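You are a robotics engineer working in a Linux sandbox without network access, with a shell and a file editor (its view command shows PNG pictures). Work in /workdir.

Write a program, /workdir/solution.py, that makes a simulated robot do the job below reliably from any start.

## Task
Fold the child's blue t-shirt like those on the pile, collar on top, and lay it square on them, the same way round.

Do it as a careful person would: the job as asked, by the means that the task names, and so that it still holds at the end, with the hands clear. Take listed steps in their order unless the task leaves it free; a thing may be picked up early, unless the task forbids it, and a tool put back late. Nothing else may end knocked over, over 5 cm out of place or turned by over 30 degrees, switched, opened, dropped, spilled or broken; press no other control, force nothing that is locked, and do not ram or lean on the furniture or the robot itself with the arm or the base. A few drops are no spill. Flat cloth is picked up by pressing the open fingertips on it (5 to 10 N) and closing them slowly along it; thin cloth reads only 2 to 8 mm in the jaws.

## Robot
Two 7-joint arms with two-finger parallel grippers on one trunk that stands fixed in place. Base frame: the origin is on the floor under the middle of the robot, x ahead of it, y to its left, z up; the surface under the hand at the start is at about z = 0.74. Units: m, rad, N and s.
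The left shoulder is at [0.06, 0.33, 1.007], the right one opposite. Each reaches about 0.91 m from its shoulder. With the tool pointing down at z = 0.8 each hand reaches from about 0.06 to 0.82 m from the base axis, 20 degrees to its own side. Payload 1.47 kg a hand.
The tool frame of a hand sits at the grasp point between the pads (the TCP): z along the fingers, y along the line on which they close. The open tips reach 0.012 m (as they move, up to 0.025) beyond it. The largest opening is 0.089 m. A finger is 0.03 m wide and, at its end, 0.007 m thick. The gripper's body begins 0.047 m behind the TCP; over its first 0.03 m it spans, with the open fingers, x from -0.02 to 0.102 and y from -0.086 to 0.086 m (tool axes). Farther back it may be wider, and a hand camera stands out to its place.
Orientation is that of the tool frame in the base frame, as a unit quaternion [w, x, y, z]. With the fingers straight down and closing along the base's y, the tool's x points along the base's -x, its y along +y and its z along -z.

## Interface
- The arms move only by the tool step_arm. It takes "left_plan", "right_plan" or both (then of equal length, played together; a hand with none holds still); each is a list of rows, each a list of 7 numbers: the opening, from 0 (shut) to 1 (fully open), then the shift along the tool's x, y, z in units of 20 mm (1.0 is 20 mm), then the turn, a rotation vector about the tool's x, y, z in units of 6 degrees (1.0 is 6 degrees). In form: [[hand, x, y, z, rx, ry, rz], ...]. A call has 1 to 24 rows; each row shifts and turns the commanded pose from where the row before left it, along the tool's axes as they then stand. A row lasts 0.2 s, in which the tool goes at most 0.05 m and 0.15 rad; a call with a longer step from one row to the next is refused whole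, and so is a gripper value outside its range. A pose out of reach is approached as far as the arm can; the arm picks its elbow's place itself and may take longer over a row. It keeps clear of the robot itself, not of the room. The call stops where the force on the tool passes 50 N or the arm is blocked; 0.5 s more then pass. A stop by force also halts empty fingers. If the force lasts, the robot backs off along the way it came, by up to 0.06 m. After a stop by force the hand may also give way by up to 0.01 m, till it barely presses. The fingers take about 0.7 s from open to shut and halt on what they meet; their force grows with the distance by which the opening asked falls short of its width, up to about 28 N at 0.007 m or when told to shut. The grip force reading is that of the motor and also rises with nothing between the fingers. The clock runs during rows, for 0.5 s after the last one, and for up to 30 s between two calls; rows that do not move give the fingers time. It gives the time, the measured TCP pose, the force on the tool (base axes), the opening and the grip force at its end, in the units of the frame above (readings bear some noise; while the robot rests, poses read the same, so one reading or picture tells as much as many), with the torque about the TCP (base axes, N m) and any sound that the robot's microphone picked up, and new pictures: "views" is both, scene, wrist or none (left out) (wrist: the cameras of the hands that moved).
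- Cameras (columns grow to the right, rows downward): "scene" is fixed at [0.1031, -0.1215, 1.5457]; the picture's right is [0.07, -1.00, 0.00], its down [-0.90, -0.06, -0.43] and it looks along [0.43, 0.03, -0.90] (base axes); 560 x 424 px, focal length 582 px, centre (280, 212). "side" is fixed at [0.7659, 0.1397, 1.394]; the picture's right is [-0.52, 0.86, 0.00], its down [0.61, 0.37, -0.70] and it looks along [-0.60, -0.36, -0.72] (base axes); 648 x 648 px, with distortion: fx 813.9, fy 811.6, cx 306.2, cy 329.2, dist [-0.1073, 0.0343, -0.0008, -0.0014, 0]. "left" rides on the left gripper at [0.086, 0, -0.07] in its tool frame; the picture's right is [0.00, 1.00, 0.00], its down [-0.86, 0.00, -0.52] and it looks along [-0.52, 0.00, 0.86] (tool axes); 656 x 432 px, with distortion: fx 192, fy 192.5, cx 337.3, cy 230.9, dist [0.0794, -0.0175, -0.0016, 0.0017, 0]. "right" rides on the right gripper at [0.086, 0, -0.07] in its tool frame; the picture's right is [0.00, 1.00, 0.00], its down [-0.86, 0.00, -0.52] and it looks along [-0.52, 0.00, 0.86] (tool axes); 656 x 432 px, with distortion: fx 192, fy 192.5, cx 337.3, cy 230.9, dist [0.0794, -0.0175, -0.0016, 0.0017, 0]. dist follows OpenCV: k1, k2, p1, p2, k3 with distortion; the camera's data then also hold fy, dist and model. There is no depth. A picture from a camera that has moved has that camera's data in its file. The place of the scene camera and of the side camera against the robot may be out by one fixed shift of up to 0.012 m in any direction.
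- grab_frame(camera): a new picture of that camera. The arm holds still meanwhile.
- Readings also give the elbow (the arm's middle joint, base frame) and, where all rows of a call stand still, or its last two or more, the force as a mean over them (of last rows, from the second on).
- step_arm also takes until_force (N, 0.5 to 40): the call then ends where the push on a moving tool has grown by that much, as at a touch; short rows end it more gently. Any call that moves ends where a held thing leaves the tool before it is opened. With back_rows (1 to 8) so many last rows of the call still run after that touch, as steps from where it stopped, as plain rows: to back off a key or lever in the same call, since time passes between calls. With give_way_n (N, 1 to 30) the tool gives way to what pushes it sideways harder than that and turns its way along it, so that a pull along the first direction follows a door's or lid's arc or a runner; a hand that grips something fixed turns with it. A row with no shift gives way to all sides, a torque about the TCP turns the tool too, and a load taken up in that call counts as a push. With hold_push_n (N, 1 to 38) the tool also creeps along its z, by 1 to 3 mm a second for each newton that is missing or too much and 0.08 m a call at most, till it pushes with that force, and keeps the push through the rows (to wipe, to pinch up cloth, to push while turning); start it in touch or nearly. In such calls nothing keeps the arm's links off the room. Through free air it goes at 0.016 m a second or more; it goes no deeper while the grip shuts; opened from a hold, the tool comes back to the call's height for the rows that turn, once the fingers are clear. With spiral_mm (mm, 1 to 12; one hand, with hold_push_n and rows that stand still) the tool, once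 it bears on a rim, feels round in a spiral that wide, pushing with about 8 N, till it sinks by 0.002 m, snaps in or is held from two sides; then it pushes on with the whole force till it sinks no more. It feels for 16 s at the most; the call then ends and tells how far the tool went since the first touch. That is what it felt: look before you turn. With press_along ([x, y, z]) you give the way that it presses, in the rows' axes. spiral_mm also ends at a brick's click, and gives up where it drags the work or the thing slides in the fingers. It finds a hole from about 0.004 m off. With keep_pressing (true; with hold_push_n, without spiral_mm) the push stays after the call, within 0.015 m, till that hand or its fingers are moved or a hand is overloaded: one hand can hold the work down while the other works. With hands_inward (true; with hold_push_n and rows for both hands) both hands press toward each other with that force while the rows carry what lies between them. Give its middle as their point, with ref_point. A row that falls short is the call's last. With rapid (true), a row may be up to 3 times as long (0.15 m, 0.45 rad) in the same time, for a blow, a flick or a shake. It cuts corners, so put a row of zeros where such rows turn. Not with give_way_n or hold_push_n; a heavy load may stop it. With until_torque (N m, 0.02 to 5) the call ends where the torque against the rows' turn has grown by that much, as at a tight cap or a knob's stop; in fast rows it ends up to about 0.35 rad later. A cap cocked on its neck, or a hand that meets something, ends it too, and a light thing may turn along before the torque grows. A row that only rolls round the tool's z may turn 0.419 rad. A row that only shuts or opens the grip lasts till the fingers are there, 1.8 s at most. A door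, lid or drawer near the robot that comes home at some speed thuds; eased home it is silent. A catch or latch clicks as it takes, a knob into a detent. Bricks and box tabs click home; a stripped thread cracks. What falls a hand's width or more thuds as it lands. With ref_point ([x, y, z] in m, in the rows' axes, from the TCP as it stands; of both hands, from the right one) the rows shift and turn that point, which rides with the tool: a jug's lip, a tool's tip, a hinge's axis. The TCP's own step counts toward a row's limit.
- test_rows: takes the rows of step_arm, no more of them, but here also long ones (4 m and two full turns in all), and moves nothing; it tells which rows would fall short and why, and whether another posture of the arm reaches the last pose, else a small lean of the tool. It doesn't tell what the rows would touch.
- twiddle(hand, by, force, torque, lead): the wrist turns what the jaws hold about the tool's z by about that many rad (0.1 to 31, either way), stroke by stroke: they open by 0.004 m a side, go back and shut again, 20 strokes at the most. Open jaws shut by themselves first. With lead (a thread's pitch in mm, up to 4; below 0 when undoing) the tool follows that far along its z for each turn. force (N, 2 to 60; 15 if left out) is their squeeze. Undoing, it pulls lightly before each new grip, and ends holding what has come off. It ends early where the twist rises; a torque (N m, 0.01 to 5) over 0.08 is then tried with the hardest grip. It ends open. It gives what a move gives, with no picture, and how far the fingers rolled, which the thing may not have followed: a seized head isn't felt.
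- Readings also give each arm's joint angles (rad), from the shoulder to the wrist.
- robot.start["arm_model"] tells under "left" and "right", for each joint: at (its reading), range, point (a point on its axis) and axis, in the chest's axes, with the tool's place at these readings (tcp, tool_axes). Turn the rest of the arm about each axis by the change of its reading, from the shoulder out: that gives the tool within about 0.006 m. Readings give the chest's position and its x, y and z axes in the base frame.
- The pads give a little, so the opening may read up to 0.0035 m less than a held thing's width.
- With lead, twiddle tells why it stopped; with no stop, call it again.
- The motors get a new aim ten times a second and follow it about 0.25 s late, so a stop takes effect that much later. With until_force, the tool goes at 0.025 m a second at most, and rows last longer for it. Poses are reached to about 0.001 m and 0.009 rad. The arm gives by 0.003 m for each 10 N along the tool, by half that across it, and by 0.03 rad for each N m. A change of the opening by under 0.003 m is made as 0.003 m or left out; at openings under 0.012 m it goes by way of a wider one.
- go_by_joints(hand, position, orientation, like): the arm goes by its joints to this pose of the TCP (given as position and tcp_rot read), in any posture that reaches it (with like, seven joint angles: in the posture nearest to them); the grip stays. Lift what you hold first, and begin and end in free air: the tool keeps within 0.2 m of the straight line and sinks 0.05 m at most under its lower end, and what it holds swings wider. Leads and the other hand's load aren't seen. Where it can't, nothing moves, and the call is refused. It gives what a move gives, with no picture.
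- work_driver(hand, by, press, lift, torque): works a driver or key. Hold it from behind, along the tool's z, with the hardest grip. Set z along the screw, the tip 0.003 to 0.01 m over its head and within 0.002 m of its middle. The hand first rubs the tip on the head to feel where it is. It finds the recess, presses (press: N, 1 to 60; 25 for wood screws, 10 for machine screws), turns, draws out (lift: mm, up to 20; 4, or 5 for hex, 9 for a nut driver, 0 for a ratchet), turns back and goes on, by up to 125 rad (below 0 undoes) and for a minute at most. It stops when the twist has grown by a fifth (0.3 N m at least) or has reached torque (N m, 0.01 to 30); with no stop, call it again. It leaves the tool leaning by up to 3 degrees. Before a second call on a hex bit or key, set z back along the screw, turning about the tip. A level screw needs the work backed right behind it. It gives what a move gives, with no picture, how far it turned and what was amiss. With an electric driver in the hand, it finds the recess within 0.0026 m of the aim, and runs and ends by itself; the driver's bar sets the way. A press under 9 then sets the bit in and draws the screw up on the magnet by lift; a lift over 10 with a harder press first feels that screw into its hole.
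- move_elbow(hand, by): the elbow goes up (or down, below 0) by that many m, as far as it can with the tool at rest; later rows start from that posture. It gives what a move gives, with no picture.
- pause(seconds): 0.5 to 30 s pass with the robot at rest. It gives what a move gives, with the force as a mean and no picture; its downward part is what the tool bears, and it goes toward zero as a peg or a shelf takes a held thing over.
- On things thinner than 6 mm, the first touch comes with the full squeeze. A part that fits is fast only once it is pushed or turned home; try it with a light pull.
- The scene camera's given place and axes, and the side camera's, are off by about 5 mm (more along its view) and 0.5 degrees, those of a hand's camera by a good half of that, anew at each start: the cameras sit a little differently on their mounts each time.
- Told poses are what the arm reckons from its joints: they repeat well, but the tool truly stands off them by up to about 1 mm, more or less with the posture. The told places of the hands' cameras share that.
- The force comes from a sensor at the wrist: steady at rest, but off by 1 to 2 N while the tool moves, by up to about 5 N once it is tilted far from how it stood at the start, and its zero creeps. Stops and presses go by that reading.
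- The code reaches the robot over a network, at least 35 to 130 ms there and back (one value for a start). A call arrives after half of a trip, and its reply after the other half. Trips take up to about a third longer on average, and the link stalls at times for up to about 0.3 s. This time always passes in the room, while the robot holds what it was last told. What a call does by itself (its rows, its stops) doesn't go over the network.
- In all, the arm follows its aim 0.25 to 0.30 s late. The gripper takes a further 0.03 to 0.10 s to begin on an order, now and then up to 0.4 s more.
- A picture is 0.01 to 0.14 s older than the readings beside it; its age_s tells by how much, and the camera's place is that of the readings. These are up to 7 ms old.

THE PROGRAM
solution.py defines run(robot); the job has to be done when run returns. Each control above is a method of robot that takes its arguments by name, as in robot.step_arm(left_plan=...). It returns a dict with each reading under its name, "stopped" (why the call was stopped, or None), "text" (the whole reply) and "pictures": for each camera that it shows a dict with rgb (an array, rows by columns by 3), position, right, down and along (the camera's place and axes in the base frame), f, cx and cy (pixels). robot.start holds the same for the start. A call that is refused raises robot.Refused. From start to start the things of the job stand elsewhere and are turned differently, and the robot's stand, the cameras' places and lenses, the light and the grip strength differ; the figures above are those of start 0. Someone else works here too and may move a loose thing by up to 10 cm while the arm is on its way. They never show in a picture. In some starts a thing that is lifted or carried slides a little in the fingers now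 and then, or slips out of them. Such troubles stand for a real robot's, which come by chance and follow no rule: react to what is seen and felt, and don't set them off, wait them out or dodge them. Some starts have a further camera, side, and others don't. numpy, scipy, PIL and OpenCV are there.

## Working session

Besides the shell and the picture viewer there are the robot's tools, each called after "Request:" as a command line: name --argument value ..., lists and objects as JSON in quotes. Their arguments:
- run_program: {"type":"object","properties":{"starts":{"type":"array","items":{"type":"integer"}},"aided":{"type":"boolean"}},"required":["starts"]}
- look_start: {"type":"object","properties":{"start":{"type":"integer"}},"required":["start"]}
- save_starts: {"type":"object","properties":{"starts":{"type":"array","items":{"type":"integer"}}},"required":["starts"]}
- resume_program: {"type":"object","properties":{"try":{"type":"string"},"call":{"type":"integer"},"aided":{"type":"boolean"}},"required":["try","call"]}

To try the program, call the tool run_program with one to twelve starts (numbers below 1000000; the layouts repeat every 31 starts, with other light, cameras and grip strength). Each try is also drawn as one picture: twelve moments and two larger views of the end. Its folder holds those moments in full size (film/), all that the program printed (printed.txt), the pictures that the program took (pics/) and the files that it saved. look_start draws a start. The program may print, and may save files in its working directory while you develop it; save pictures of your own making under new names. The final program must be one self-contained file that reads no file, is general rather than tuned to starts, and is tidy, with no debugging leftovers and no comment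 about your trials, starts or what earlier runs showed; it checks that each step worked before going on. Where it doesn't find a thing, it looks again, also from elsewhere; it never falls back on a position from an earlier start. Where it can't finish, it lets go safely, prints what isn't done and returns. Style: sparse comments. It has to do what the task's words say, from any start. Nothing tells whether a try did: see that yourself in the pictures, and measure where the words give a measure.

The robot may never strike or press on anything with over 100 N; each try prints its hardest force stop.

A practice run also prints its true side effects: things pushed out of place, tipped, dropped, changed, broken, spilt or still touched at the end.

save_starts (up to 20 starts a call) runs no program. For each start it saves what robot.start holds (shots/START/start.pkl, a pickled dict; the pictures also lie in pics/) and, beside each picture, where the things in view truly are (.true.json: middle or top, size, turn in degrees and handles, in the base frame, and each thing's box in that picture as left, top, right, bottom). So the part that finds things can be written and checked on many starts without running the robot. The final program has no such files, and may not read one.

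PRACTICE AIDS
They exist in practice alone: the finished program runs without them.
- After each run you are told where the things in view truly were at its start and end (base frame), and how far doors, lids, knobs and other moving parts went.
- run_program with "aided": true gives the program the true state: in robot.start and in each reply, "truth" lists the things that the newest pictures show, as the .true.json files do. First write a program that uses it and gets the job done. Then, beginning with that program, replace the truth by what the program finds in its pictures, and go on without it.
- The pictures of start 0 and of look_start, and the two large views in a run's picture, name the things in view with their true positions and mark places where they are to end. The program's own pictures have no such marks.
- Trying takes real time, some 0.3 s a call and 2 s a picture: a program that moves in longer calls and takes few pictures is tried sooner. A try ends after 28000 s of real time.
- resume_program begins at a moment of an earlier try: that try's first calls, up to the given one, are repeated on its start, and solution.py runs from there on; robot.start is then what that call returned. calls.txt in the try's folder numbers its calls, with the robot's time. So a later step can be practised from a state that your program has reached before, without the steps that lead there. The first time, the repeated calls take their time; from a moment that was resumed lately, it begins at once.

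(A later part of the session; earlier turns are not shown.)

View /workdir/out/m.png

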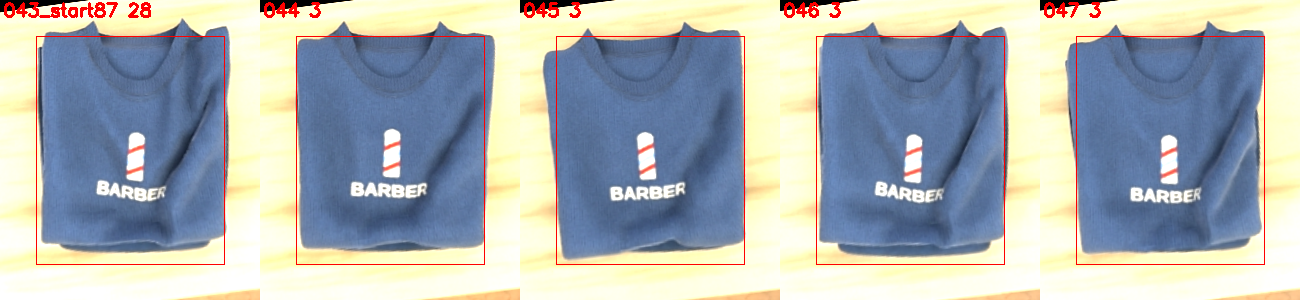

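```bash
cd /workdir && cat mk.sh && wc -l dev/core.py dev/job.py && cat dev/core.py
```

```text
cd /workdir; cat dev/core.py dev/job.py > dev/full.py; cat dev/full.py dev/overlay.py $1 > solution.py
  361 dev/core.py
  358 dev/job.py
  719 total
"""Fold the t-shirt like those on the pile and lay it on them.

The shirt lies face down. Both sides are folded in, then the collar is brought down to the hem.
The packet is turned on the table, slid behind the pile and drawn onto it by its fold.
"""
from contextlib import suppress
from dataclasses import dataclass, replace

import cv2
import numpy as np
from scipy.spatial import cKDTree
from scipy.spatial.transform import Rotation

SIDE = {'left': 1, 'right': -1}
TABLE = 0.74
JAW = 0.0888            # largest opening
TIP = 0.025             # shut fingertips beyond the TCP
CAMERA = np.array([0.086, 0, -0.07])
WRIST, WRIST_OFFSET = 0.272, 0.076
REACH = (0.175, 0.622)  # shoulder to wrist, with the elbow neither shut nor straight
DOWN = np.diag([-1.0, 1.0, -1.0])
DEG = np.pi / 180
ONE_LAYER, TWO_LAYERS = 0.0008, 0.0017  # least openings of shut jaws with cloth in them

# Half of the shirt's pattern: u from the hem to the collar, v from the centre line.
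NECKLINE = [(0.432, 0.066), (0.44, 0.053), (0.429, 0.028), (0.426, 0)]
OPEN_SIDE = [(0, 0), (0, 0.165), (0.261, 0.167), (0.246, 0.205), (0.335, 0.263), (0.391, 0.165)] + NECKLINE
FOLDED_SIDE = [(0, 0), (0, 0.093), (0.421, 0.093)] + NECKLINE
PACKET_SIDE = [(-0.11, 0), (-0.11, 0.088), (0.088, 0.09), (0.11, 0.05), (0.101, 0.028), (0.098, 0)]

CELL = 0.002
ORIGIN = np.array([0.13, -0.80])
GRID = np.stack(np.meshgrid(np.arange(450), np.arange(720), indexing='ij'), -1) * CELL + ORIGIN


class Trouble(Exception):
    pass


def unit(angle):
    return np.array([np.cos(angle), np.sin(angle)])


def across(v):
    return np.array([-v[1], v[0]])


def wrap(angle):
    return (angle + np.pi) % (2 * np.pi) - np.pi


def pattern(left, right):
    return np.vstack([np.array(left, float), np.array(right, float)[-2:0:-1] * [1, -1]])


OPEN, HALF, STRIP = pattern(OPEN_SIDE, OPEN_SIDE), pattern(OPEN_SIDE, FOLDED_SIDE), pattern(FOLDED_SIDE, FOLDED_SIDE)
PACKET = pattern(PACKET_SIDE, PACKET_SIDE)


@dataclass
class Shape:
    """An outline placed on the table."""
    outline: np.ndarray
    origin: np.ndarray
    angle: float
    scale: np.ndarray
    height: float

    @property
    def u(self):
        return unit(self.angle)

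    @property
    def v(self):
        return across(self.u)

    @property
    def size(self):
        return np.ptp(self.outline, axis=0) * self.scale

    @property
    def middle(self):
        return self.place((self.outline.min(0) + self.outline.max(0)) / 2)

    def place(self, points):
        return self.origin + (np.asarray(points) * self.scale) @ np.array([self.u, self.v])

    def local(self, points):
        return (points - self.origin) @ np.array([self.u, self.v]).T

    def border(self):
        """Points along the outline and their outward normals."""
        corners = self.place(self.outline)
        points, normals = [], []
        for a, b in zip(corners, np.roll(corners, -1, 0)):
            n = max(1, int(np.linalg.norm(b - a) / CELL))
            points.append(a + np.outer((np.arange(n) + 0.5) / n, b - a))
            normals.append(np.tile(across(b - a) / np.linalg.norm(b - a), (n, 1)))
        return np.vstack(points), np.vstack(normals)

    def depth(self):
        """How far inside the outline each cell of the grid lies (below 0: outside)."""
        corners = np.int32(np.round((self.place(self.outline) - ORIGIN) / CELL))[:, ::-1]
        inside = cv2.fillPoly(np.zeros(GRID.shape[:2], np.uint8), [corners], 1)
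        return CELL * (cv2.distanceTransform(inside, cv2.DIST_L2, 3) - cv2.distanceTransform(1 - inside, cv2.DIST_L2, 3))


# ---------------------------------------------------------------- arms

def pose(xy, z, yaw, lean=(0, 0), opening=JAW):
    """Fingertip place, yaw, the way the wrist leans off the vertical (rad), opening."""
    return np.array([xy[0], xy[1], z, yaw, lean[0], lean[1], opening], float)


def shifted(p, xy=(0, 0), z=0.0, opening=None):
    return pose(p[:2] + xy, p[2] + z, p[3], p[4:6], p[6] if opening is None else opening)


def tool_axes(p):
    return (Rotation.from_rotvec([-p[5], p[4], 0]) * Rotation.from_rotvec([0, 0, p[3]])).as_matrix() @ DOWN


def dip(p):
    """How far the lowest corner of the fingertips is below their middle."""
    return np.abs(tool_axes(p)[2, :2]) @ (0.012, p[6] / 2 + 0.005)


def overhead(xy, z, yaw):
    """The pose that has the hand's camera at this place, with a free view down."""
    p = pose(xy, z, yaw, 13 * DEG * unit(yaw))
    p[:3] += tool_axes(p) @ ([0, 0, TIP] - CAMERA)
    return p


class Arms:
    def __init__(self, robot):
        self.robot, self.reading = robot, robot.start
        chest, axes = np.array(robot.start['chest position']), np.array(robot.start['chest axes'])
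        model = robot.start.get('arm_model')
        self.shoulder = {h: chest + np.array(model[h]['point'][0] if model else [0.06, 0.33 * SIDE[h], 0]) @ axes for h in SIDE}
        self.opening = {h: self.width(h) for h in SIDE}

    def width(self, hand):
        return self.reading[hand + '_grip_width']

    def tool(self, hand):
        w, x, y, z = self.reading[hand + '_tcp_rot']
        return np.array(self.reading[hand + '_position']), Rotation.from_quat([x, y, z, w]).as_matrix()

    def pose(self, hand):
        tcp, axes = self.tool(hand)
        tip = tcp + TIP * axes[:, 2]
        lean = -axes[:2, 2] / np.sinc(np.arccos(np.clip(-axes[2, 2], -1, 1)) / np.pi)
        upright = Rotation.from_rotvec([lean[1], -lean[0], 0]).as_matrix() @ axes @ DOWN
        out = tip - self.shoulder[hand]
        # The last joint tells which full turn the wrist is in.
        rough = SIDE[hand] * (self.reading[hand + '_joint angles'][6] + np.pi) + np.arctan2(out[1], out[0])
        yaw = rough + wrap(np.arctan2(upright[1, 0], upright[0, 0]) - rough)
        return pose(tip, tip[2], yaw, lean, self.opening[hand])

    def stretch(self, hand, p):
        axis = tool_axes(p)[:, 2]
        d = p[:3] - WRIST * axis - self.shoulder[hand]
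        return np.hypot(d @ axis, np.linalg.norm(np.cross(d, axis)) - WRIST_OFFSET)

    def within_reach(self, hand, p, level=False):
        """The pose, leaned as little as the reach asks; level keeps both fingertips equally high."""
        way = unit(p[3]) if level else p[:2] - self.shoulder[hand][:2]
        for extra in sorted(range(-30, 51), key=abs):
            q = p.copy()
            q[4:6] += extra * DEG * way / np.linalg.norm(way)
            if REACH[0] <= self.stretch(hand, q) <= REACH[1]:
                q[2] += max(0, dip(q) - dip(p))
                return q
        raise Trouble(f'the {hand} hand cannot reach {np.round(p[:3], 2)}')

    def rows(self, hand, path):
        tcp, axes = self.tool(hand)
        rows = []
        for p in path:
            new_axes = tool_axes(p)
            new_tcp = p[:3] - TIP * new_axes[:, 2]
            turn = Rotation.from_matrix(axes.T @ new_axes).as_rotvec()
            rows.append(np.r_[np.clip(p[6] / JAW, 0, 1), axes.T @ (new_tcp - tcp) / 0.02, turn / (6 * DEG)].tolist())
            tcp, axes = new_tcp, new_axes
        return rows

    def play(self, plans, **options):
        try:
            self.reading = self.robot.step_arm(**{h + '_plan': rows for h, rows in plans.items()}, **options)
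        except self.robot.Refused as why:
            raise Trouble(f'the move was refused ({why})') from None
        self.opening.update({h: rows[-1][0] * JAW for h, rows in plans.items()})
        if self.reading['stopped']:
            raise Trouble(f"the move was stopped ({self.reading['stopped']})")

    def move(self, ways, step=0.04, level=False, **options):
        """Take each hand through its pose or list of poses, all hands in step."""
        ways = {h: [self.pose(h)] + [self.within_reach(h, p, level) for p in np.atleast_2d(w)] for h, w in ways.items()}
        paths = {h: [] for h in ways}
        for leg in zip(*(np.diff(w, axis=0) for w in ways.values()), *(w[:-1] for w in ways.values())):
            changes, starts = leg[:len(ways)], leg[len(ways):]
            n = max(1, *(int(np.ceil(max(np.linalg.norm(d[:3]) / step, np.linalg.norm(d[3:6]) / 0.125))) for d in changes))
            for h, p, d in zip(ways, starts, changes):
                paths[h] += [p + d * k / n for k in range(1, n + 1)]
        plans = {h: self.rows(h, path) for h, path in paths.items()}
        for i in range(0, len(next(iter(plans.values()))), 24):
            self.play({h: rows[i:i + 24] for h, rows in plans.items()}, **options)
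        for h, w in ways.items():
            miss = self.pose(h) - w[-1]
            if np.linalg.norm(miss[:2 if options else 3]) > 0.015 or np.linalg.norm(miss[3:6]) > 0.15:
                raise Trouble(f'the {h} hand fell short of its aim')

    def elbows_out(self):
        for hand in SIDE:
            like = np.array(self.reading[hand + '_joint angles'])
            if abs(like[2] - 0.45) > 0.3:
                like[[0, 2]] = like[0] + like[2] - 0.45, 0.45
                with suppress(self.robot.Refused):
                    self.reading = self.robot.go_by_joints(hand=hand, position=list(self.reading[hand + '_position']),
                                                           orientation=list(self.reading[hand + '_tcp_rot']), like=like.tolist())

    def press(self, hands, force):
        for _ in range(5):
            self.play({h: [[self.opening[h] / JAW] + [0] * 6] * 4 for h in hands}, hold_push_n=force)
            if all(self.reading[h + '_force'][2] > 0.6 * force for h in hands):
                return
        raise Trouble('the fingers found nothing to press on')

    def rise(self, z):
        """Lift both hands to that height at least. The robot may stop once as cloth comes off the open fingers."""
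        for tries_left in 2, 1, 0:
            low = {h: shifted(p, z=z - p[2]) for h in SIDE if (p := self.pose(h))[2] < z - 0.02}
            try:
                return self.move(low) if low else None
            except Trouble:
                if not tries_left:
                    raise

    def spheres(self):
        """Balls that cover both hands, to tell what they hide from a camera."""
        for hand in SIDE:
            tcp, axes = self.tool(hand)
            y = self.width(hand) / 2
            balls = [(x, s * (y + dy), z, r) for s in (1, -1) for x in (-0.009, 0.009)
                     for dy, z, r in ((0.003, 0.016, 0.012), (0.005, 0.004, 0.013), (0.008, -0.01, 0.016),
                                      (0.014, -0.025, 0.021), (0.018, -0.042, 0.026))]
            balls += [(0, s, -0.075, 0.042) for s in (-0.04, -0.02, 0, 0.02, 0.04)]
            balls += [(0, 0, z, 0.062) for z in (-0.12, -0.16, -0.2, -0.25)] + [(0.09, 0, -0.075, 0.04)]
            for *centre, radius in balls:
                yield tcp + axes @ centre, radius

    def picture(self, hand):
        return dict(self.robot.grab_frame(camera=hand)['pictures'][hand], hidden=list(self.spheres()))


# ---------------------------------------------------------------- seeing

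def top_view(pic, height):
    """The picture laid on the grid at that height, and how well it shows each cell (0: not at all)."""
    rays = (np.dstack([GRID, np.full(GRID.shape[:2], height)]) - pic['position']).astype(np.float32)
    rays /= np.linalg.norm(rays, axis=2, keepdims=True)
    depth = np.maximum(rays @ np.float32(pic['along']), 0.05)
    x, y = rays @ np.float32(pic['right']) / depth, rays @ np.float32(pic['down']) / depth
    k1, k2, p1, p2, k3 = pic.get('dist', [0] * 5)
    r2 = x * x + y * y
    radial = 1 + r2 * (k1 + r2 * (k2 + r2 * k3))
    col = pic['f'] * (x * radial + 2 * p1 * x * y + p2 * (r2 + 2 * x * x)) + pic['cx']
    row = pic.get('fy', pic['f']) * (y * radial + p1 * (r2 + 2 * y * y) + 2 * p2 * x * y) + pic['cy']
    rows, cols = pic['rgb'].shape[:2]
    seen = (r2 < 3.2) & (col > 2) & (col < cols - 3) & (row > 2) & (row < rows - 3) & (rays[..., 2] < -0.4)
    for centre, radius in pic['hidden']:
        d = np.float32(centre - pic['position'])
        if d @ d > radius ** 2:
            seen &= rays @ d < np.sqrt(d @ d - radius ** 2)
    rgb = cv2.remap(np.float32(pic['rgb']), np.float32(col), np.float32(row), cv2.INTER_LINEAR)
    return rgb, seen * rays[..., 2] ** 8


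class View:
    """Where the pictures show blue cloth, taken to lie at one height."""

    def __init__(self, pictures, height):
        total, weight = 0, 0
        for pic in pictures:
            rgb, w = top_view(pic, height)
            rgb = cv2.GaussianBlur(rgb, (0, 0), 0.7)
            blue = (rgb[..., 2] - rgb[..., 0]) / (rgb[..., 2] + rgb[..., 0] + 20)
            cloth = blue[(blue > 0.13) & (w > 0)]
            total = total + w * (blue - (np.median(cloth) - 0.14 if cloth.size > 200 else 0.13))
            weight = weight + w
        self.seen = weight > 0
        blobs = cv2.morphologyEx(np.uint8(total > 0), cv2.MORPH_OPEN, np.ones((3, 3)))
        contours = [c for c in cv2.findContours(blobs, cv2.RETR_EXTERNAL, cv2.CHAIN_APPROX_NONE)[0] if len(c) > 40]
        self.cloth = cv2.drawContours(np.zeros_like(blobs), contours, -1, 1, -1) > 0
        rim = cv2.morphologyEx(np.uint8(self.cloth), cv2.MORPH_GRADIENT, cv2.getStructuringElement(cv2.MORPH_CROSS, (3, 3)))
        self.edge = GRID[(rim & cv2.erode(np.uint8(self.seen), np.ones((5, 5)))) > 0]

    def search(self, shape, radius, turn):
        """The shape's best rough place within that distance and angle of where it is."""
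        coarse, half = 3 * CELL, int(np.abs(shape.outline - shape.outline.mean(0)).max() * 1.5 / (3 * CELL)) + 5
        image = np.pad(np.where(self.cloth, 1, -1 * self.seen).astype(np.float32)[::3, ::3], half)
        places = GRID[::3, ::3]
        too_far = np.linalg.norm(places - shape.middle, axis=2) > radius
        best, best_score = shape, -np.inf
        for angle in shape.angle + np.arange(-turn, turn + 1e-6, 5 * DEG):
            turned = replace(shape, angle=angle)
            corners = np.int32(np.round((turned.place(shape.outline) - turned.middle) / coarse))[:, ::-1] + half
            inside = cv2.fillPoly(np.zeros((2 * half + 1,) * 2, np.float32), [corners], 1)
            score = cv2.matchTemplate(image, 2 * inside - cv2.dilate(inside, np.ones((9, 9))), cv2.TM_CCORR)
            score[too_far] = -np.inf
            if score.max() > best_score:
                best_score = score.max()
                best = replace(turned, origin=turned.origin - turned.middle + places.reshape(-1, 2)[score.argmax()])
        return best

    def fit(self, shape, free=5, near=None, radius=0.11):
        """Draw the shape onto the cloth's edge: by shifting (free=2), also turning (3), also scaling (5)."""
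        edge = self.edge if near is None else self.edge[np.linalg.norm(self.edge - near, axis=1) < radius]
        for slack in (0.015, 0.015, 0.01, 0.01, 0.006, 0.006, 0.004, 0.004, 0.004) if len(edge) else ():
            points, normals = shape.border()
            distance, i = cKDTree(points).query(edge)
            p, n = points[i], normals[i]
            arm = p - shape.origin
            slopes = np.c_[n, n[:, 1] * arm[:, 0] - n[:, 0] * arm[:, 1],
                           (n @ shape.u) * (arm @ shape.u), (n @ shape.v) * (arm @ shape.v)][:, :free]
            weighted = slopes.T * (distance < 3 * slack) / (1 + (distance / slack) ** 2)
            damping = np.diag([2, 2, 0.05, 0.05, 0.05][:free])
            d = np.r_[np.linalg.solve(weighted @ slopes + damping, weighted @ np.sum((edge - p) * n, axis=1)), [0] * 3]
            shape = replace(shape, origin=shape.origin + d[:2], angle=shape.angle + d[2], scale=shape.scale * (1 + d[3:5]))
        return shape

    def misfit(self, shape, margin, near=None, radius=0.11):
        """The share of a band along the outline, that margin away from it, which shows the wrong thing."""
        depth = shape.depth()
        band = self.seen & (np.abs(depth) > margin) & (np.abs(depth) < margin + 0.012)
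        if near is not None:
            band &= np.linalg.norm(GRID - near, axis=2) < radius
        if band.sum() < (150 if near is not None else 6 * len(shape.border()[0])):
            return 1.0
        return np.mean(self.cloth[band] != (depth[band] > 0))

    def matches(self, shape, near=None):
        return self.misfit(shape, 0.01, near) < 0.05

    def find(self, shape, radius, turn, free=5):
        found = self.fit(self.search(shape, radius, turn), free)
        return found if self.matches(found) and np.abs(found.scale - 1).max() < 0.2 else None


def pile_height(pictures, pile):
    """The height at which two pictures of the pile's top agree best."""
    inner = np.all(np.abs(pile.local(GRID)) < 0.4 * pile.size, axis=2)

    def agreement(height):
        (a, seen_a), (b, seen_b) = (top_view(p, height) for p in pictures)
        both = inner & (seen_a * seen_b > 0)
        return np.corrcoef(a[both, 0], b[both, 0])[0, 1] if both.sum() > 100 else -1

    rough = max(TABLE + np.arange(0.01, 0.11, 0.012), key=agreement)
    return max(rough + np.arange(-0.006, 0.007, 0.003), key=agreement)
```

```bash
cd /workdir && cat dev/job.py
```

```text
# ---------------------------------------------------------------- the job

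@dataclass
class Grip:
    """A pinch on the cloth's edge, given in the shape's own frame."""
    edge: tuple
    outward: float
    yaw: float
    bite: float
    lean: float
    splay: float = 0.0

    def pose(self, shape, z):
        out = unit(shape.angle + self.outward)
        opening = self.bite + 0.01
        return pose(shape.place(self.edge) + out * (opening / 2 - self.bite), z, shape.angle + self.yaw,
                    out * self.lean + shape.v * self.splay, opening)


def gap(a, b):
    return cKDTree(a.border()[0]).query(b.border()[0])[0].min()


class Job:
    def __init__(self, robot):
        self.arms = Arms(robot)
        self.shirt = Shape(OPEN, np.array([0.28, 0.0]), 0.0, np.ones(2), TABLE + 0.002)
        self.pile = self.packet = None
        self.lifted = False
        self.deeper = 0.0   # added to the bite after a pinch that held too little
        self.trail = {}     # the poses that the held cloth has been taken through

    # looking

    def look(self, spots):
        """Pictures from these poses. The hands go sideways first, so that they pass each other widely."""
        self.arms.rise(TABLE + 0.16)
        now = {h: self.arms.pose(h) for h in spots}
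        self.arms.move({h: [now[h] + (p - now[h]) * [0.1, 0.7, 0.4, 0.4, 0.4, 0.4, 1], p] for h, p in spots.items()})
        return [self.arms.picture(hand) for hand in spots]

    def look_down(self, xy):
        return self.look({'right': overhead(xy, TABLE + 0.32, -np.pi)})[0]

    def wide_looks(self):
        for x, y in (0, 0), (0.06, 0.1), (-0.06, -0.12):
            y += np.clip(self.shirt.middle[1], -0.05, 0.05)
            yield self.look({h: overhead((0.53 + x, y + 0.19 * s), TABLE + 0.44, np.pi * s) for h, s in SIDE.items()})

    def find_shirt(self, *outlines):
        """Find the shirt in whichever of these outlines it has."""
        for pictures in self.wide_looks():
            view = View(pictures, self.shirt.height)
            for outline in outlines:
                found = view.find(replace(self.shirt, outline=outline), 0.35, 35 * DEG, 5 if outline is OPEN else 3)
                if found:
                    self.shirt = found
                    return outline
        raise Trouble('the shirt does not lie as it should')

    def find_pile(self):
        guess = Shape(PACKET, np.array([0.45, -0.3]), 0.0, np.ones(2), TABLE + 0.03)
        for pictures in self.wide_looks():
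            rough = View(pictures, guess.height).search(guess, 1.0, 90 * DEG)
            *pair, above = (self.look_down(rough.middle + (0, y)) for y in (0.06, -0.06, 0))
            rough.height = pile_height(pair, rough) - 0.006
            view = View([above], rough.height)
            rough = view.search(rough, 0.15, 90 * DEG)
            fits = [view.fit(replace(rough, angle=wrap(rough.angle + k * np.pi / 2))) for k in range(4)]
            self.pile = min(fits, key=lambda fit: view.misfit(fit, 0))
            if view.matches(self.pile):
                return True
        raise Trouble('no pile in view')

    def find_folded(self, shape, free):
        for offset in (0, 0), (-0.04, 0.08), (-0.08, -0.05):
            found = View([self.look_down(shape.middle + offset)], shape.height).find(shape, 0.15, 25 * DEG, free)
            if found:
                return found
        raise Trouble('a folded shirt does not lie as it should')

    def locate(self, picture, shape, spot):
        """The shape as a close picture shows it near that spot of its outline."""
        view, near = View([picture], shape.height), shape.place(spot)
        seen = view.fit(shape, 2, near)
        if np.linalg.norm(seen.origin - shape.origin) > 0.025 or not view.matches(seen, near):
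            raise Trouble('a shirt is not where it was')
        return seen

    def check_in_place(self, hands, shape):
        if View([self.arms.picture(h) for h in hands], shape.height).misfit(shape, 0.02, shape.middle, 0.3) > 0.15:
            raise Trouble('a shirt is not where it was')

    def overhang(self):
        """How far cloth reaches beyond the pile at its collar end, and at most on the other three sides."""
        pile = self.pile
        u, v = pile.local(GRID[View([self.look_down(pile.middle)], pile.height + 0.025).cloth]).T
        near = (u > -0.2) & (u < 0.45) & (np.abs(v) < 0.2)
        if not near.any():
            raise Trouble('no pile in view')
        half = pile.size / 2
        return u[near].max() - half[0], max(-u[near].min() - half[0], np.abs(v[near]).max() - half[1])

    # handling

    def park_left(self):
        self.arms.rise(TABLE + 0.16)
        now = self.arms.pose('left')
        if now[1] < 0.28:
            self.arms.move({'left': [shifted(now, (0.05, 0.2), 0.1), pose((0.42, 0.3), TABLE + 0.26, np.pi)]})

    def hover(self, shape, grips, clearance=0.06):
        """Bring the hands over the grips; give the shape as each of them sees it from there."""
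        self.arms.move({h: [g.pose(shape, TABLE + z) for z in (0.16, clearance)] for h, g in grips.items()})
        return {h: self.locate(self.arms.picture(h), shape, g.edge) for h, g in grips.items()}

    def pinch(self, shapes, grips, floor=TABLE):
        """Pinch the shirt's edge; the inner fingers stay put while the outer ones gather the cloth."""
        arms, ways = self.arms, {}
        arms.move({h: g.pose(shapes[h], floor + 0.011) for h, g in grips.items()}, step=0.03)
        arms.press(grips, 6)
        for h, g in grips.items():
            if floor == TABLE and not View([arms.picture(h)], shapes[h].height).matches(shapes[h], shapes[h].place(g.edge)):
                raise Trouble('the shirt has moved from under the fingers')
            p = arms.pose(h)
            inward = -unit(shapes[h].angle + g.outward) * (p[6] - 0.004) / 2
            ways[h] = [shifted(p, inward * k, opening=p[6] * (1 - k)) for k in np.minimum(np.arange(1, 10) / 8, 1)]
        arms.move(ways, hold_push_n=6)
        self.check_hold(grips, TWO_LAYERS)
        self.trail = {h: [shifted(arms.pose(h), z=0.004)] for h in grips}

    def check_hold(self, hands, thickness):
        if min(self.arms.width(h) for h in hands) < thickness:
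            self.deeper = min(self.deeper + 0.004, 0.012)
            raise Trouble('a pinch holds too little cloth')

    def carry(self, ways, step=0.04, thickness=ONE_LAYER):
        for hand, way in ways.items():
            self.trail[hand] += way
        self.arms.move(ways, step)
        self.check_hold(ways, thickness)

    def release(self, backs, opening):
        """Open and sweep each hand back, low, so that the pinched edge falls flat."""
        self.trail, self.deeper = {}, 0.0
        sweep = (0.1, 0, 0.5), (0.3, 0, 1), (0.65, 0, 1), (1, 0.003, 1), (1.25, 0.02, 1), (1.25, 0.06, 1)
        now = {h: self.arms.pose(h) for h in backs}
        self.arms.move({h: [shifted(now[h], back * k, z, opening * o) for k, z, o in sweep] for h, back in backs.items()})

    def let_go(self):
        """Lay back what is still held, the way it came, and lift the open hands."""
        arms, trail = self.arms, self.trail
        self.trail = {}
        holding = [h for h in trail if arms.width(h) > ONE_LAYER]
        with suppress(Trouble):
            if holding:
                reached = np.linalg.norm((trail[holding[0]] - arms.pose(holding[0]))[:, :3], axis=1).argmin()
                arms.move({h: [shifted(p, z=0 if h in holding else 0.03) for p in way[reached::-1]] for h, way in trail.items()})
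        with suppress(Trouble):
            arms.move({h: [shifted(arms.pose(h), opening=max(arms.opening[h], 0.04))] * 3 for h in SIDE})
        arms.rise(TABLE + 0.16)

    def slide(self, shape, spots, route):
        """Press each hand on its spot (u, yaw) of the centre line and take the shape through the route's origins and angles."""
        arms = self.arms

        def on(hand, placed, z):
            u, yaw = spots[hand]
            return pose(placed.place((u, 0)), z, placed.angle + yaw)

        arms.move({h: [shifted(on(h, shape, TABLE + 0.2), (0, 0.06 * SIDE[h])), on(h, shape, TABLE + 0.16)] for h in spots}, level=True)
        self.check_in_place(spots, shape)
        arms.move({h: on(h, shape, shape.height - 0.004) for h in spots}, level=True)
        arms.press(spots, 7)
        shapes = [replace(shape, origin=origin, angle=angle) for origin, angle in route]
        arms.move({h: [on(h, placed, arms.pose(h)[2]) for placed in shapes] for h in spots}, step=0.025, level=True, hold_push_n=7)
        return shapes[-1]

    def bring_in_reach(self, grips, x):
        """Slide the shirt to lie straight before the robot, unless the grips are in easy reach."""
        self.arms.elbows_out()
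        for _ in range(3):
            if all(self.arms.stretch(h, g.pose(self.shirt, TABLE)) < REACH[1] for h, g in grips.items()):
                break
            goal = replace(self.shirt, origin=np.array([x, 0.0]), angle=0.0)
            while gap(goal, self.pile) < 0.05:
                goal.origin += (0, 0.005)
            far = 'left' if self.shirt.middle[1] > 0 else 'right'
            spots = {h: (0.32 if h == far else 0.08, 1.5 * np.pi * s) for h, s in SIDE.items()}
            self.shirt = self.slide(self.shirt, spots, [(goal.origin, goal.angle)])
            self.find_shirt(self.shirt.outline)
            self.arms.elbows_out()

    # steps

    def fold_side(self, far):
        """The far hand takes its own side's sleeve, the other one the hem's corner."""
        s, near = SIDE[far], 'left' if far == 'right' else 'right'
        slant = {near: 0, far: 10 * DEG}
        edges = {near: (0.018, 0.165 * s), far: (0.343, 0.254 * s)}
        bites = {near: 0.026 + self.deeper, far: 0.029 + self.deeper}
        grips = {h: Grip(edges[h], s * (np.pi / 2 - slant[h]), np.pi * SIDE[h] - s * slant[h], bites[h], 6 * DEG) for h in SIDE}
        self.bring_in_reach(grips, self.shirt.origin[0])
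        shapes, ways = self.hover(self.shirt, grips), {}
        self.pinch(shapes, grips)
        # The less cloth the jaws have gathered, the less of it falls beyond them.
        insets = {near: 0.002 + 5 * np.clip(0.0037 - self.arms.width(near), 0, 0.001), far: -0.0015}
        for h, shape in shapes.items():
            p, out = self.arms.pose(h), s * shape.v
            radius = s * shape.local(p[:2])[1] - self.pile.size[1] / 2 + insets[h]
            ways[h] = [pose(p[:2] + out * (radius * (np.cos(k * np.pi) - 1) + 0.018 * k),
                            p[2] + 0.002 + 0.8 * radius * np.sin(k * np.pi) + 0.008 * k,
                            p[3] + 2 * s * slant[h] * k, p[4:6] * (1 - k), 0) for k in np.arange(1, 13) / 12]
        for part in slice(2), slice(2, None):
            self.carry({h: way[part] for h, way in ways.items()})
        self.release({h: -(bites[h] + 0.011) * s * self.shirt.v for h in SIDE}, 0.021)

    def fold_across(self):
        """Take both shoulders down to the hem. The upper half hangs upright, so that the sleeves stay flat on it."""
        arms, bite = self.arms, 0.036 + self.deeper
        grips = {h: Grip((0.427, 0.07 * s), 0, 1.5 * np.pi * s, bite, 7 * DEG, 3 * DEG * s) for h, s in SIDE.items()}
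        self.bring_in_reach(grips, 0.225)
        shirt = self.shirt
        arms.move({h: shifted(g.pose(shirt, TABLE + 0.2), (-0.08, 0.06 * SIDE[h])) for h, g in grips.items()})
        self.pinch(self.hover(shirt, grips), grips)

        # Draw the strip straight, and far enough from the table's edge for the collar to come down on the table.
        draw = max(0.03, 0.30 - shirt.origin[0]) * shirt.u
        drawn = {h: shifted(arms.pose(h), draw + 0.003 * s * shirt.v, 0.015) for h, s in SIDE.items()}
        self.carry({h: [shifted(arms.pose(h), z=0.015), p] for h, p in drawn.items()}, thickness=TWO_LAYERS)
        self.trail = {h: [p] for h, p in drawn.items()}
        shirt = replace(shirt, origin=shirt.origin + draw)
        crease = 0.406 - self.pile.size[0]

        def arch(shape, h, k):
            u, v = shape.local(drawn[h][:2])
            c, s = np.cos(k * np.pi), abs(np.sin(k * np.pi))
            return pose(shape.origin + (crease + (u - crease) * c * abs(c) ** 0.7 + 0.028 * k) * shape.u + v * shape.v,
                        drawn[h][2] + 0.93 * (u - crease) * s ** 1.7 - 0.003 * k, shape.angle + grips[h].yaw,
                        shape.v * grips[h].splay + shape.u * (7 - 17 * k) * DEG, 0)

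        self.carry({h: [arch(shirt, h, k / 14) for k in range(1, 8)] for h in SIDE}, 0.045)
        view = View([arms.picture(h) for h in SIDE], shirt.height + 0.004)
        hem = view.fit(shirt, 5, shirt.origin - 0.03 * shirt.u, 0.15)
        if view.matches(hem, hem.origin):
            along = np.mean([p[:2] for p in drawn.values()], axis=0) - hem.origin
            shirt = replace(shirt, origin=hem.origin, angle=np.arctan2(along[1], along[0]))
        self.carry({h: [arch(shirt, h, k / 14) for k in range(8, 15)] for h in SIDE}, 0.045)
        self.packet = Shape(PACKET, shirt.place((0.08, 0)), shirt.angle + np.pi, self.pile.scale, TABLE + 0.015)
        self.release({h: -(bite + 0.007) * shirt.u for h in SIDE}, 0.027)

    def set_behind_pile(self):
        """Turn the packet like the pile and slide it round to the pile's collar end; tell whether it lay there."""
        pile, packet = self.pile, self.packet
        behind = (pile.size[0] + packet.size[0]) / 2 + 0.05
        u, v = pile.local(packet.middle)
        turn = (packet.angle - pile.angle + np.pi / 2) % (2 * np.pi) - np.pi / 2
        if abs(u - behind) < 0.025 and abs(v) < 0.018 and abs(turn) < 6 * DEG:
            return True

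        # The lower layers lag behind the fingers: go a little too far and come back, which evens them out.
        lag, side = np.clip(turn, -4 * DEG, 4 * DEG), np.clip(v, -0.02, 0.02)
        route = [(np.clip(u, 0.17, behind), 0.27, -1.4 * lag), (behind + 0.005, 0.19, -1.4 * lag)] if v > 0.2 else []
        route += [(behind, -0.4 * side, -1.4 * lag), (behind, -0.1 * side, -0.4 * lag)]
        route = [(pile.origin + a * pile.u + b * pile.v, pile.angle + c) for a, b, c in route]
        self.packet = self.slide(replace(packet, angle=pile.angle + turn), {'right': (-0.025, -np.pi)}, route)
        return False

    def fold_grip(self):
        return Grip((PACKET[0, 0], 0), np.pi, -1.5 * np.pi, 0.031 + self.deeper, 10 * DEG)

    def steering(self, packet):
        """The turn of the hand that brings the trailing collar back to the pile's centre line."""
        pile, neck = self.pile, (PACKET_SIDE[-1][0], 0)
        view = View([self.arms.picture('right')], packet.height)
        trailing = replace(packet, origin=pile.origin + (pile.local(self.arms.pose('right')[:2])[0] + 0.04) * pile.u, angle=pile.angle)
        near = trailing.place(neck) + 0.02 * pile.u
        trailing = view.fit(trailing, 3, near)
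        if view.misfit(trailing, 0.01, near) > 0.15:
            return 0.0
        before, now = (pile.local(shape.place(neck))[1] for shape in (packet, trailing))
        return np.clip(-(now - 0.15 * before) / 0.07, -20 * DEG, 20 * DEG)

    def draw_onto_pile(self, packet, floor):
        """Raise the packet by its fold and lay it down from the collar end, so that it hardly rubs on the pile."""
        arms, pile, grip = self.arms, self.pile, self.fold_grip()
        self.pinch({'right': packet}, {'right': grip}, floor)
        u, v = packet.local(arms.pose('right')[:2])
        end = pile.origin + (u + 0.004) * pile.u + v * pile.v
        to_go, steer = pile.local(packet.middle)[0], 0.0

        def course(*points):
            return [pose(end + ahead * pile.u, pile.height + 0.013 + z, pile.angle + grip.yaw + steer, -lean * DEG * pile.u, 0)
                    for ahead, z, lean in points if ahead < to_go]

        self.lifted = True
        if floor == TABLE:
            self.carry({'right': course((0.25, 0.03, 20), (0.2, 0.06, 25), (0.15, 0.075, 30))}, 0.025)
            steer = self.steering(packet)
        self.carry({'right': course((0.1, 0.075, 30), (0.05, 0.06, 30), (0.007, 0.04, 30), (-0.01, 0.02, 30), (0, 0.015, 30))}, 0.025)
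        self.trail, p = {}, arms.pose('right')
        arms.move({'right': [shifted(p, -pile.u * back, z, opening) for back, z, opening in
                             ((0.004, 0, 0.022), (0.012, 0, 0.04), (0.024, 0.01, 0.04), (0.036, 0.03, 0.04), (0.04, 0.09, 0.04))]})

    def fold(self):
        """Look how far the shirt is folded and make the next fold; tell whether all are made."""
        if self.packet:
            return True
        outline = self.find_shirt(STRIP, HALF, OPEN)
        if outline is STRIP:
            self.fold_across()
        else:
            self.fold_side('right' if outline is OPEN else 'left')
        return False

    def stack(self):
        """Look where the packet lies and take it a step further; tell whether it lies square on the pile."""
        self.park_left()
        if self.lifted:
            behind, beside = self.overhang()
            if max(behind, beside) < 0.025:
                return True
            if behind < 0.025:
                raise Trouble('the shirt does not lie square on the pile')
            if behind < self.packet.size[0]:
                packet = replace(self.packet, origin=self.pile.origin + behind * self.pile.u, angle=self.pile.angle)
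                self.arms.move({'right': self.fold_grip().pose(packet, TABLE + 0.16)})
                self.draw_onto_pile(packet, self.pile.height + 0.02)
                return False
            self.lifted = False
        self.pile = self.find_folded(self.pile, 3)
        self.packet = self.find_folded(self.packet, 5)
        if self.set_behind_pile():
            packet = self.hover(self.packet, {'right': self.fold_grip()}, 0.09)['right']
            self.check_in_place(['right'], self.pile)
            self.draw_onto_pile(packet, TABLE)
        return False

    def do(self):
        for step, aim in (self.find_pile, 'finding the pile'), (self.fold, 'folding the shirt'), (self.stack, 'laying it square on the pile'):
            for _ in range(8):
                try:
                    if step():
                        break
                except Trouble as trouble:
                    print('Looking again:', trouble)
                    self.let_go()
            else:
                raise Trouble(aim)


def run(robot):
    try:
        Job(robot).do()
    except Trouble as trouble:
        print('Not done:', trouble)
```

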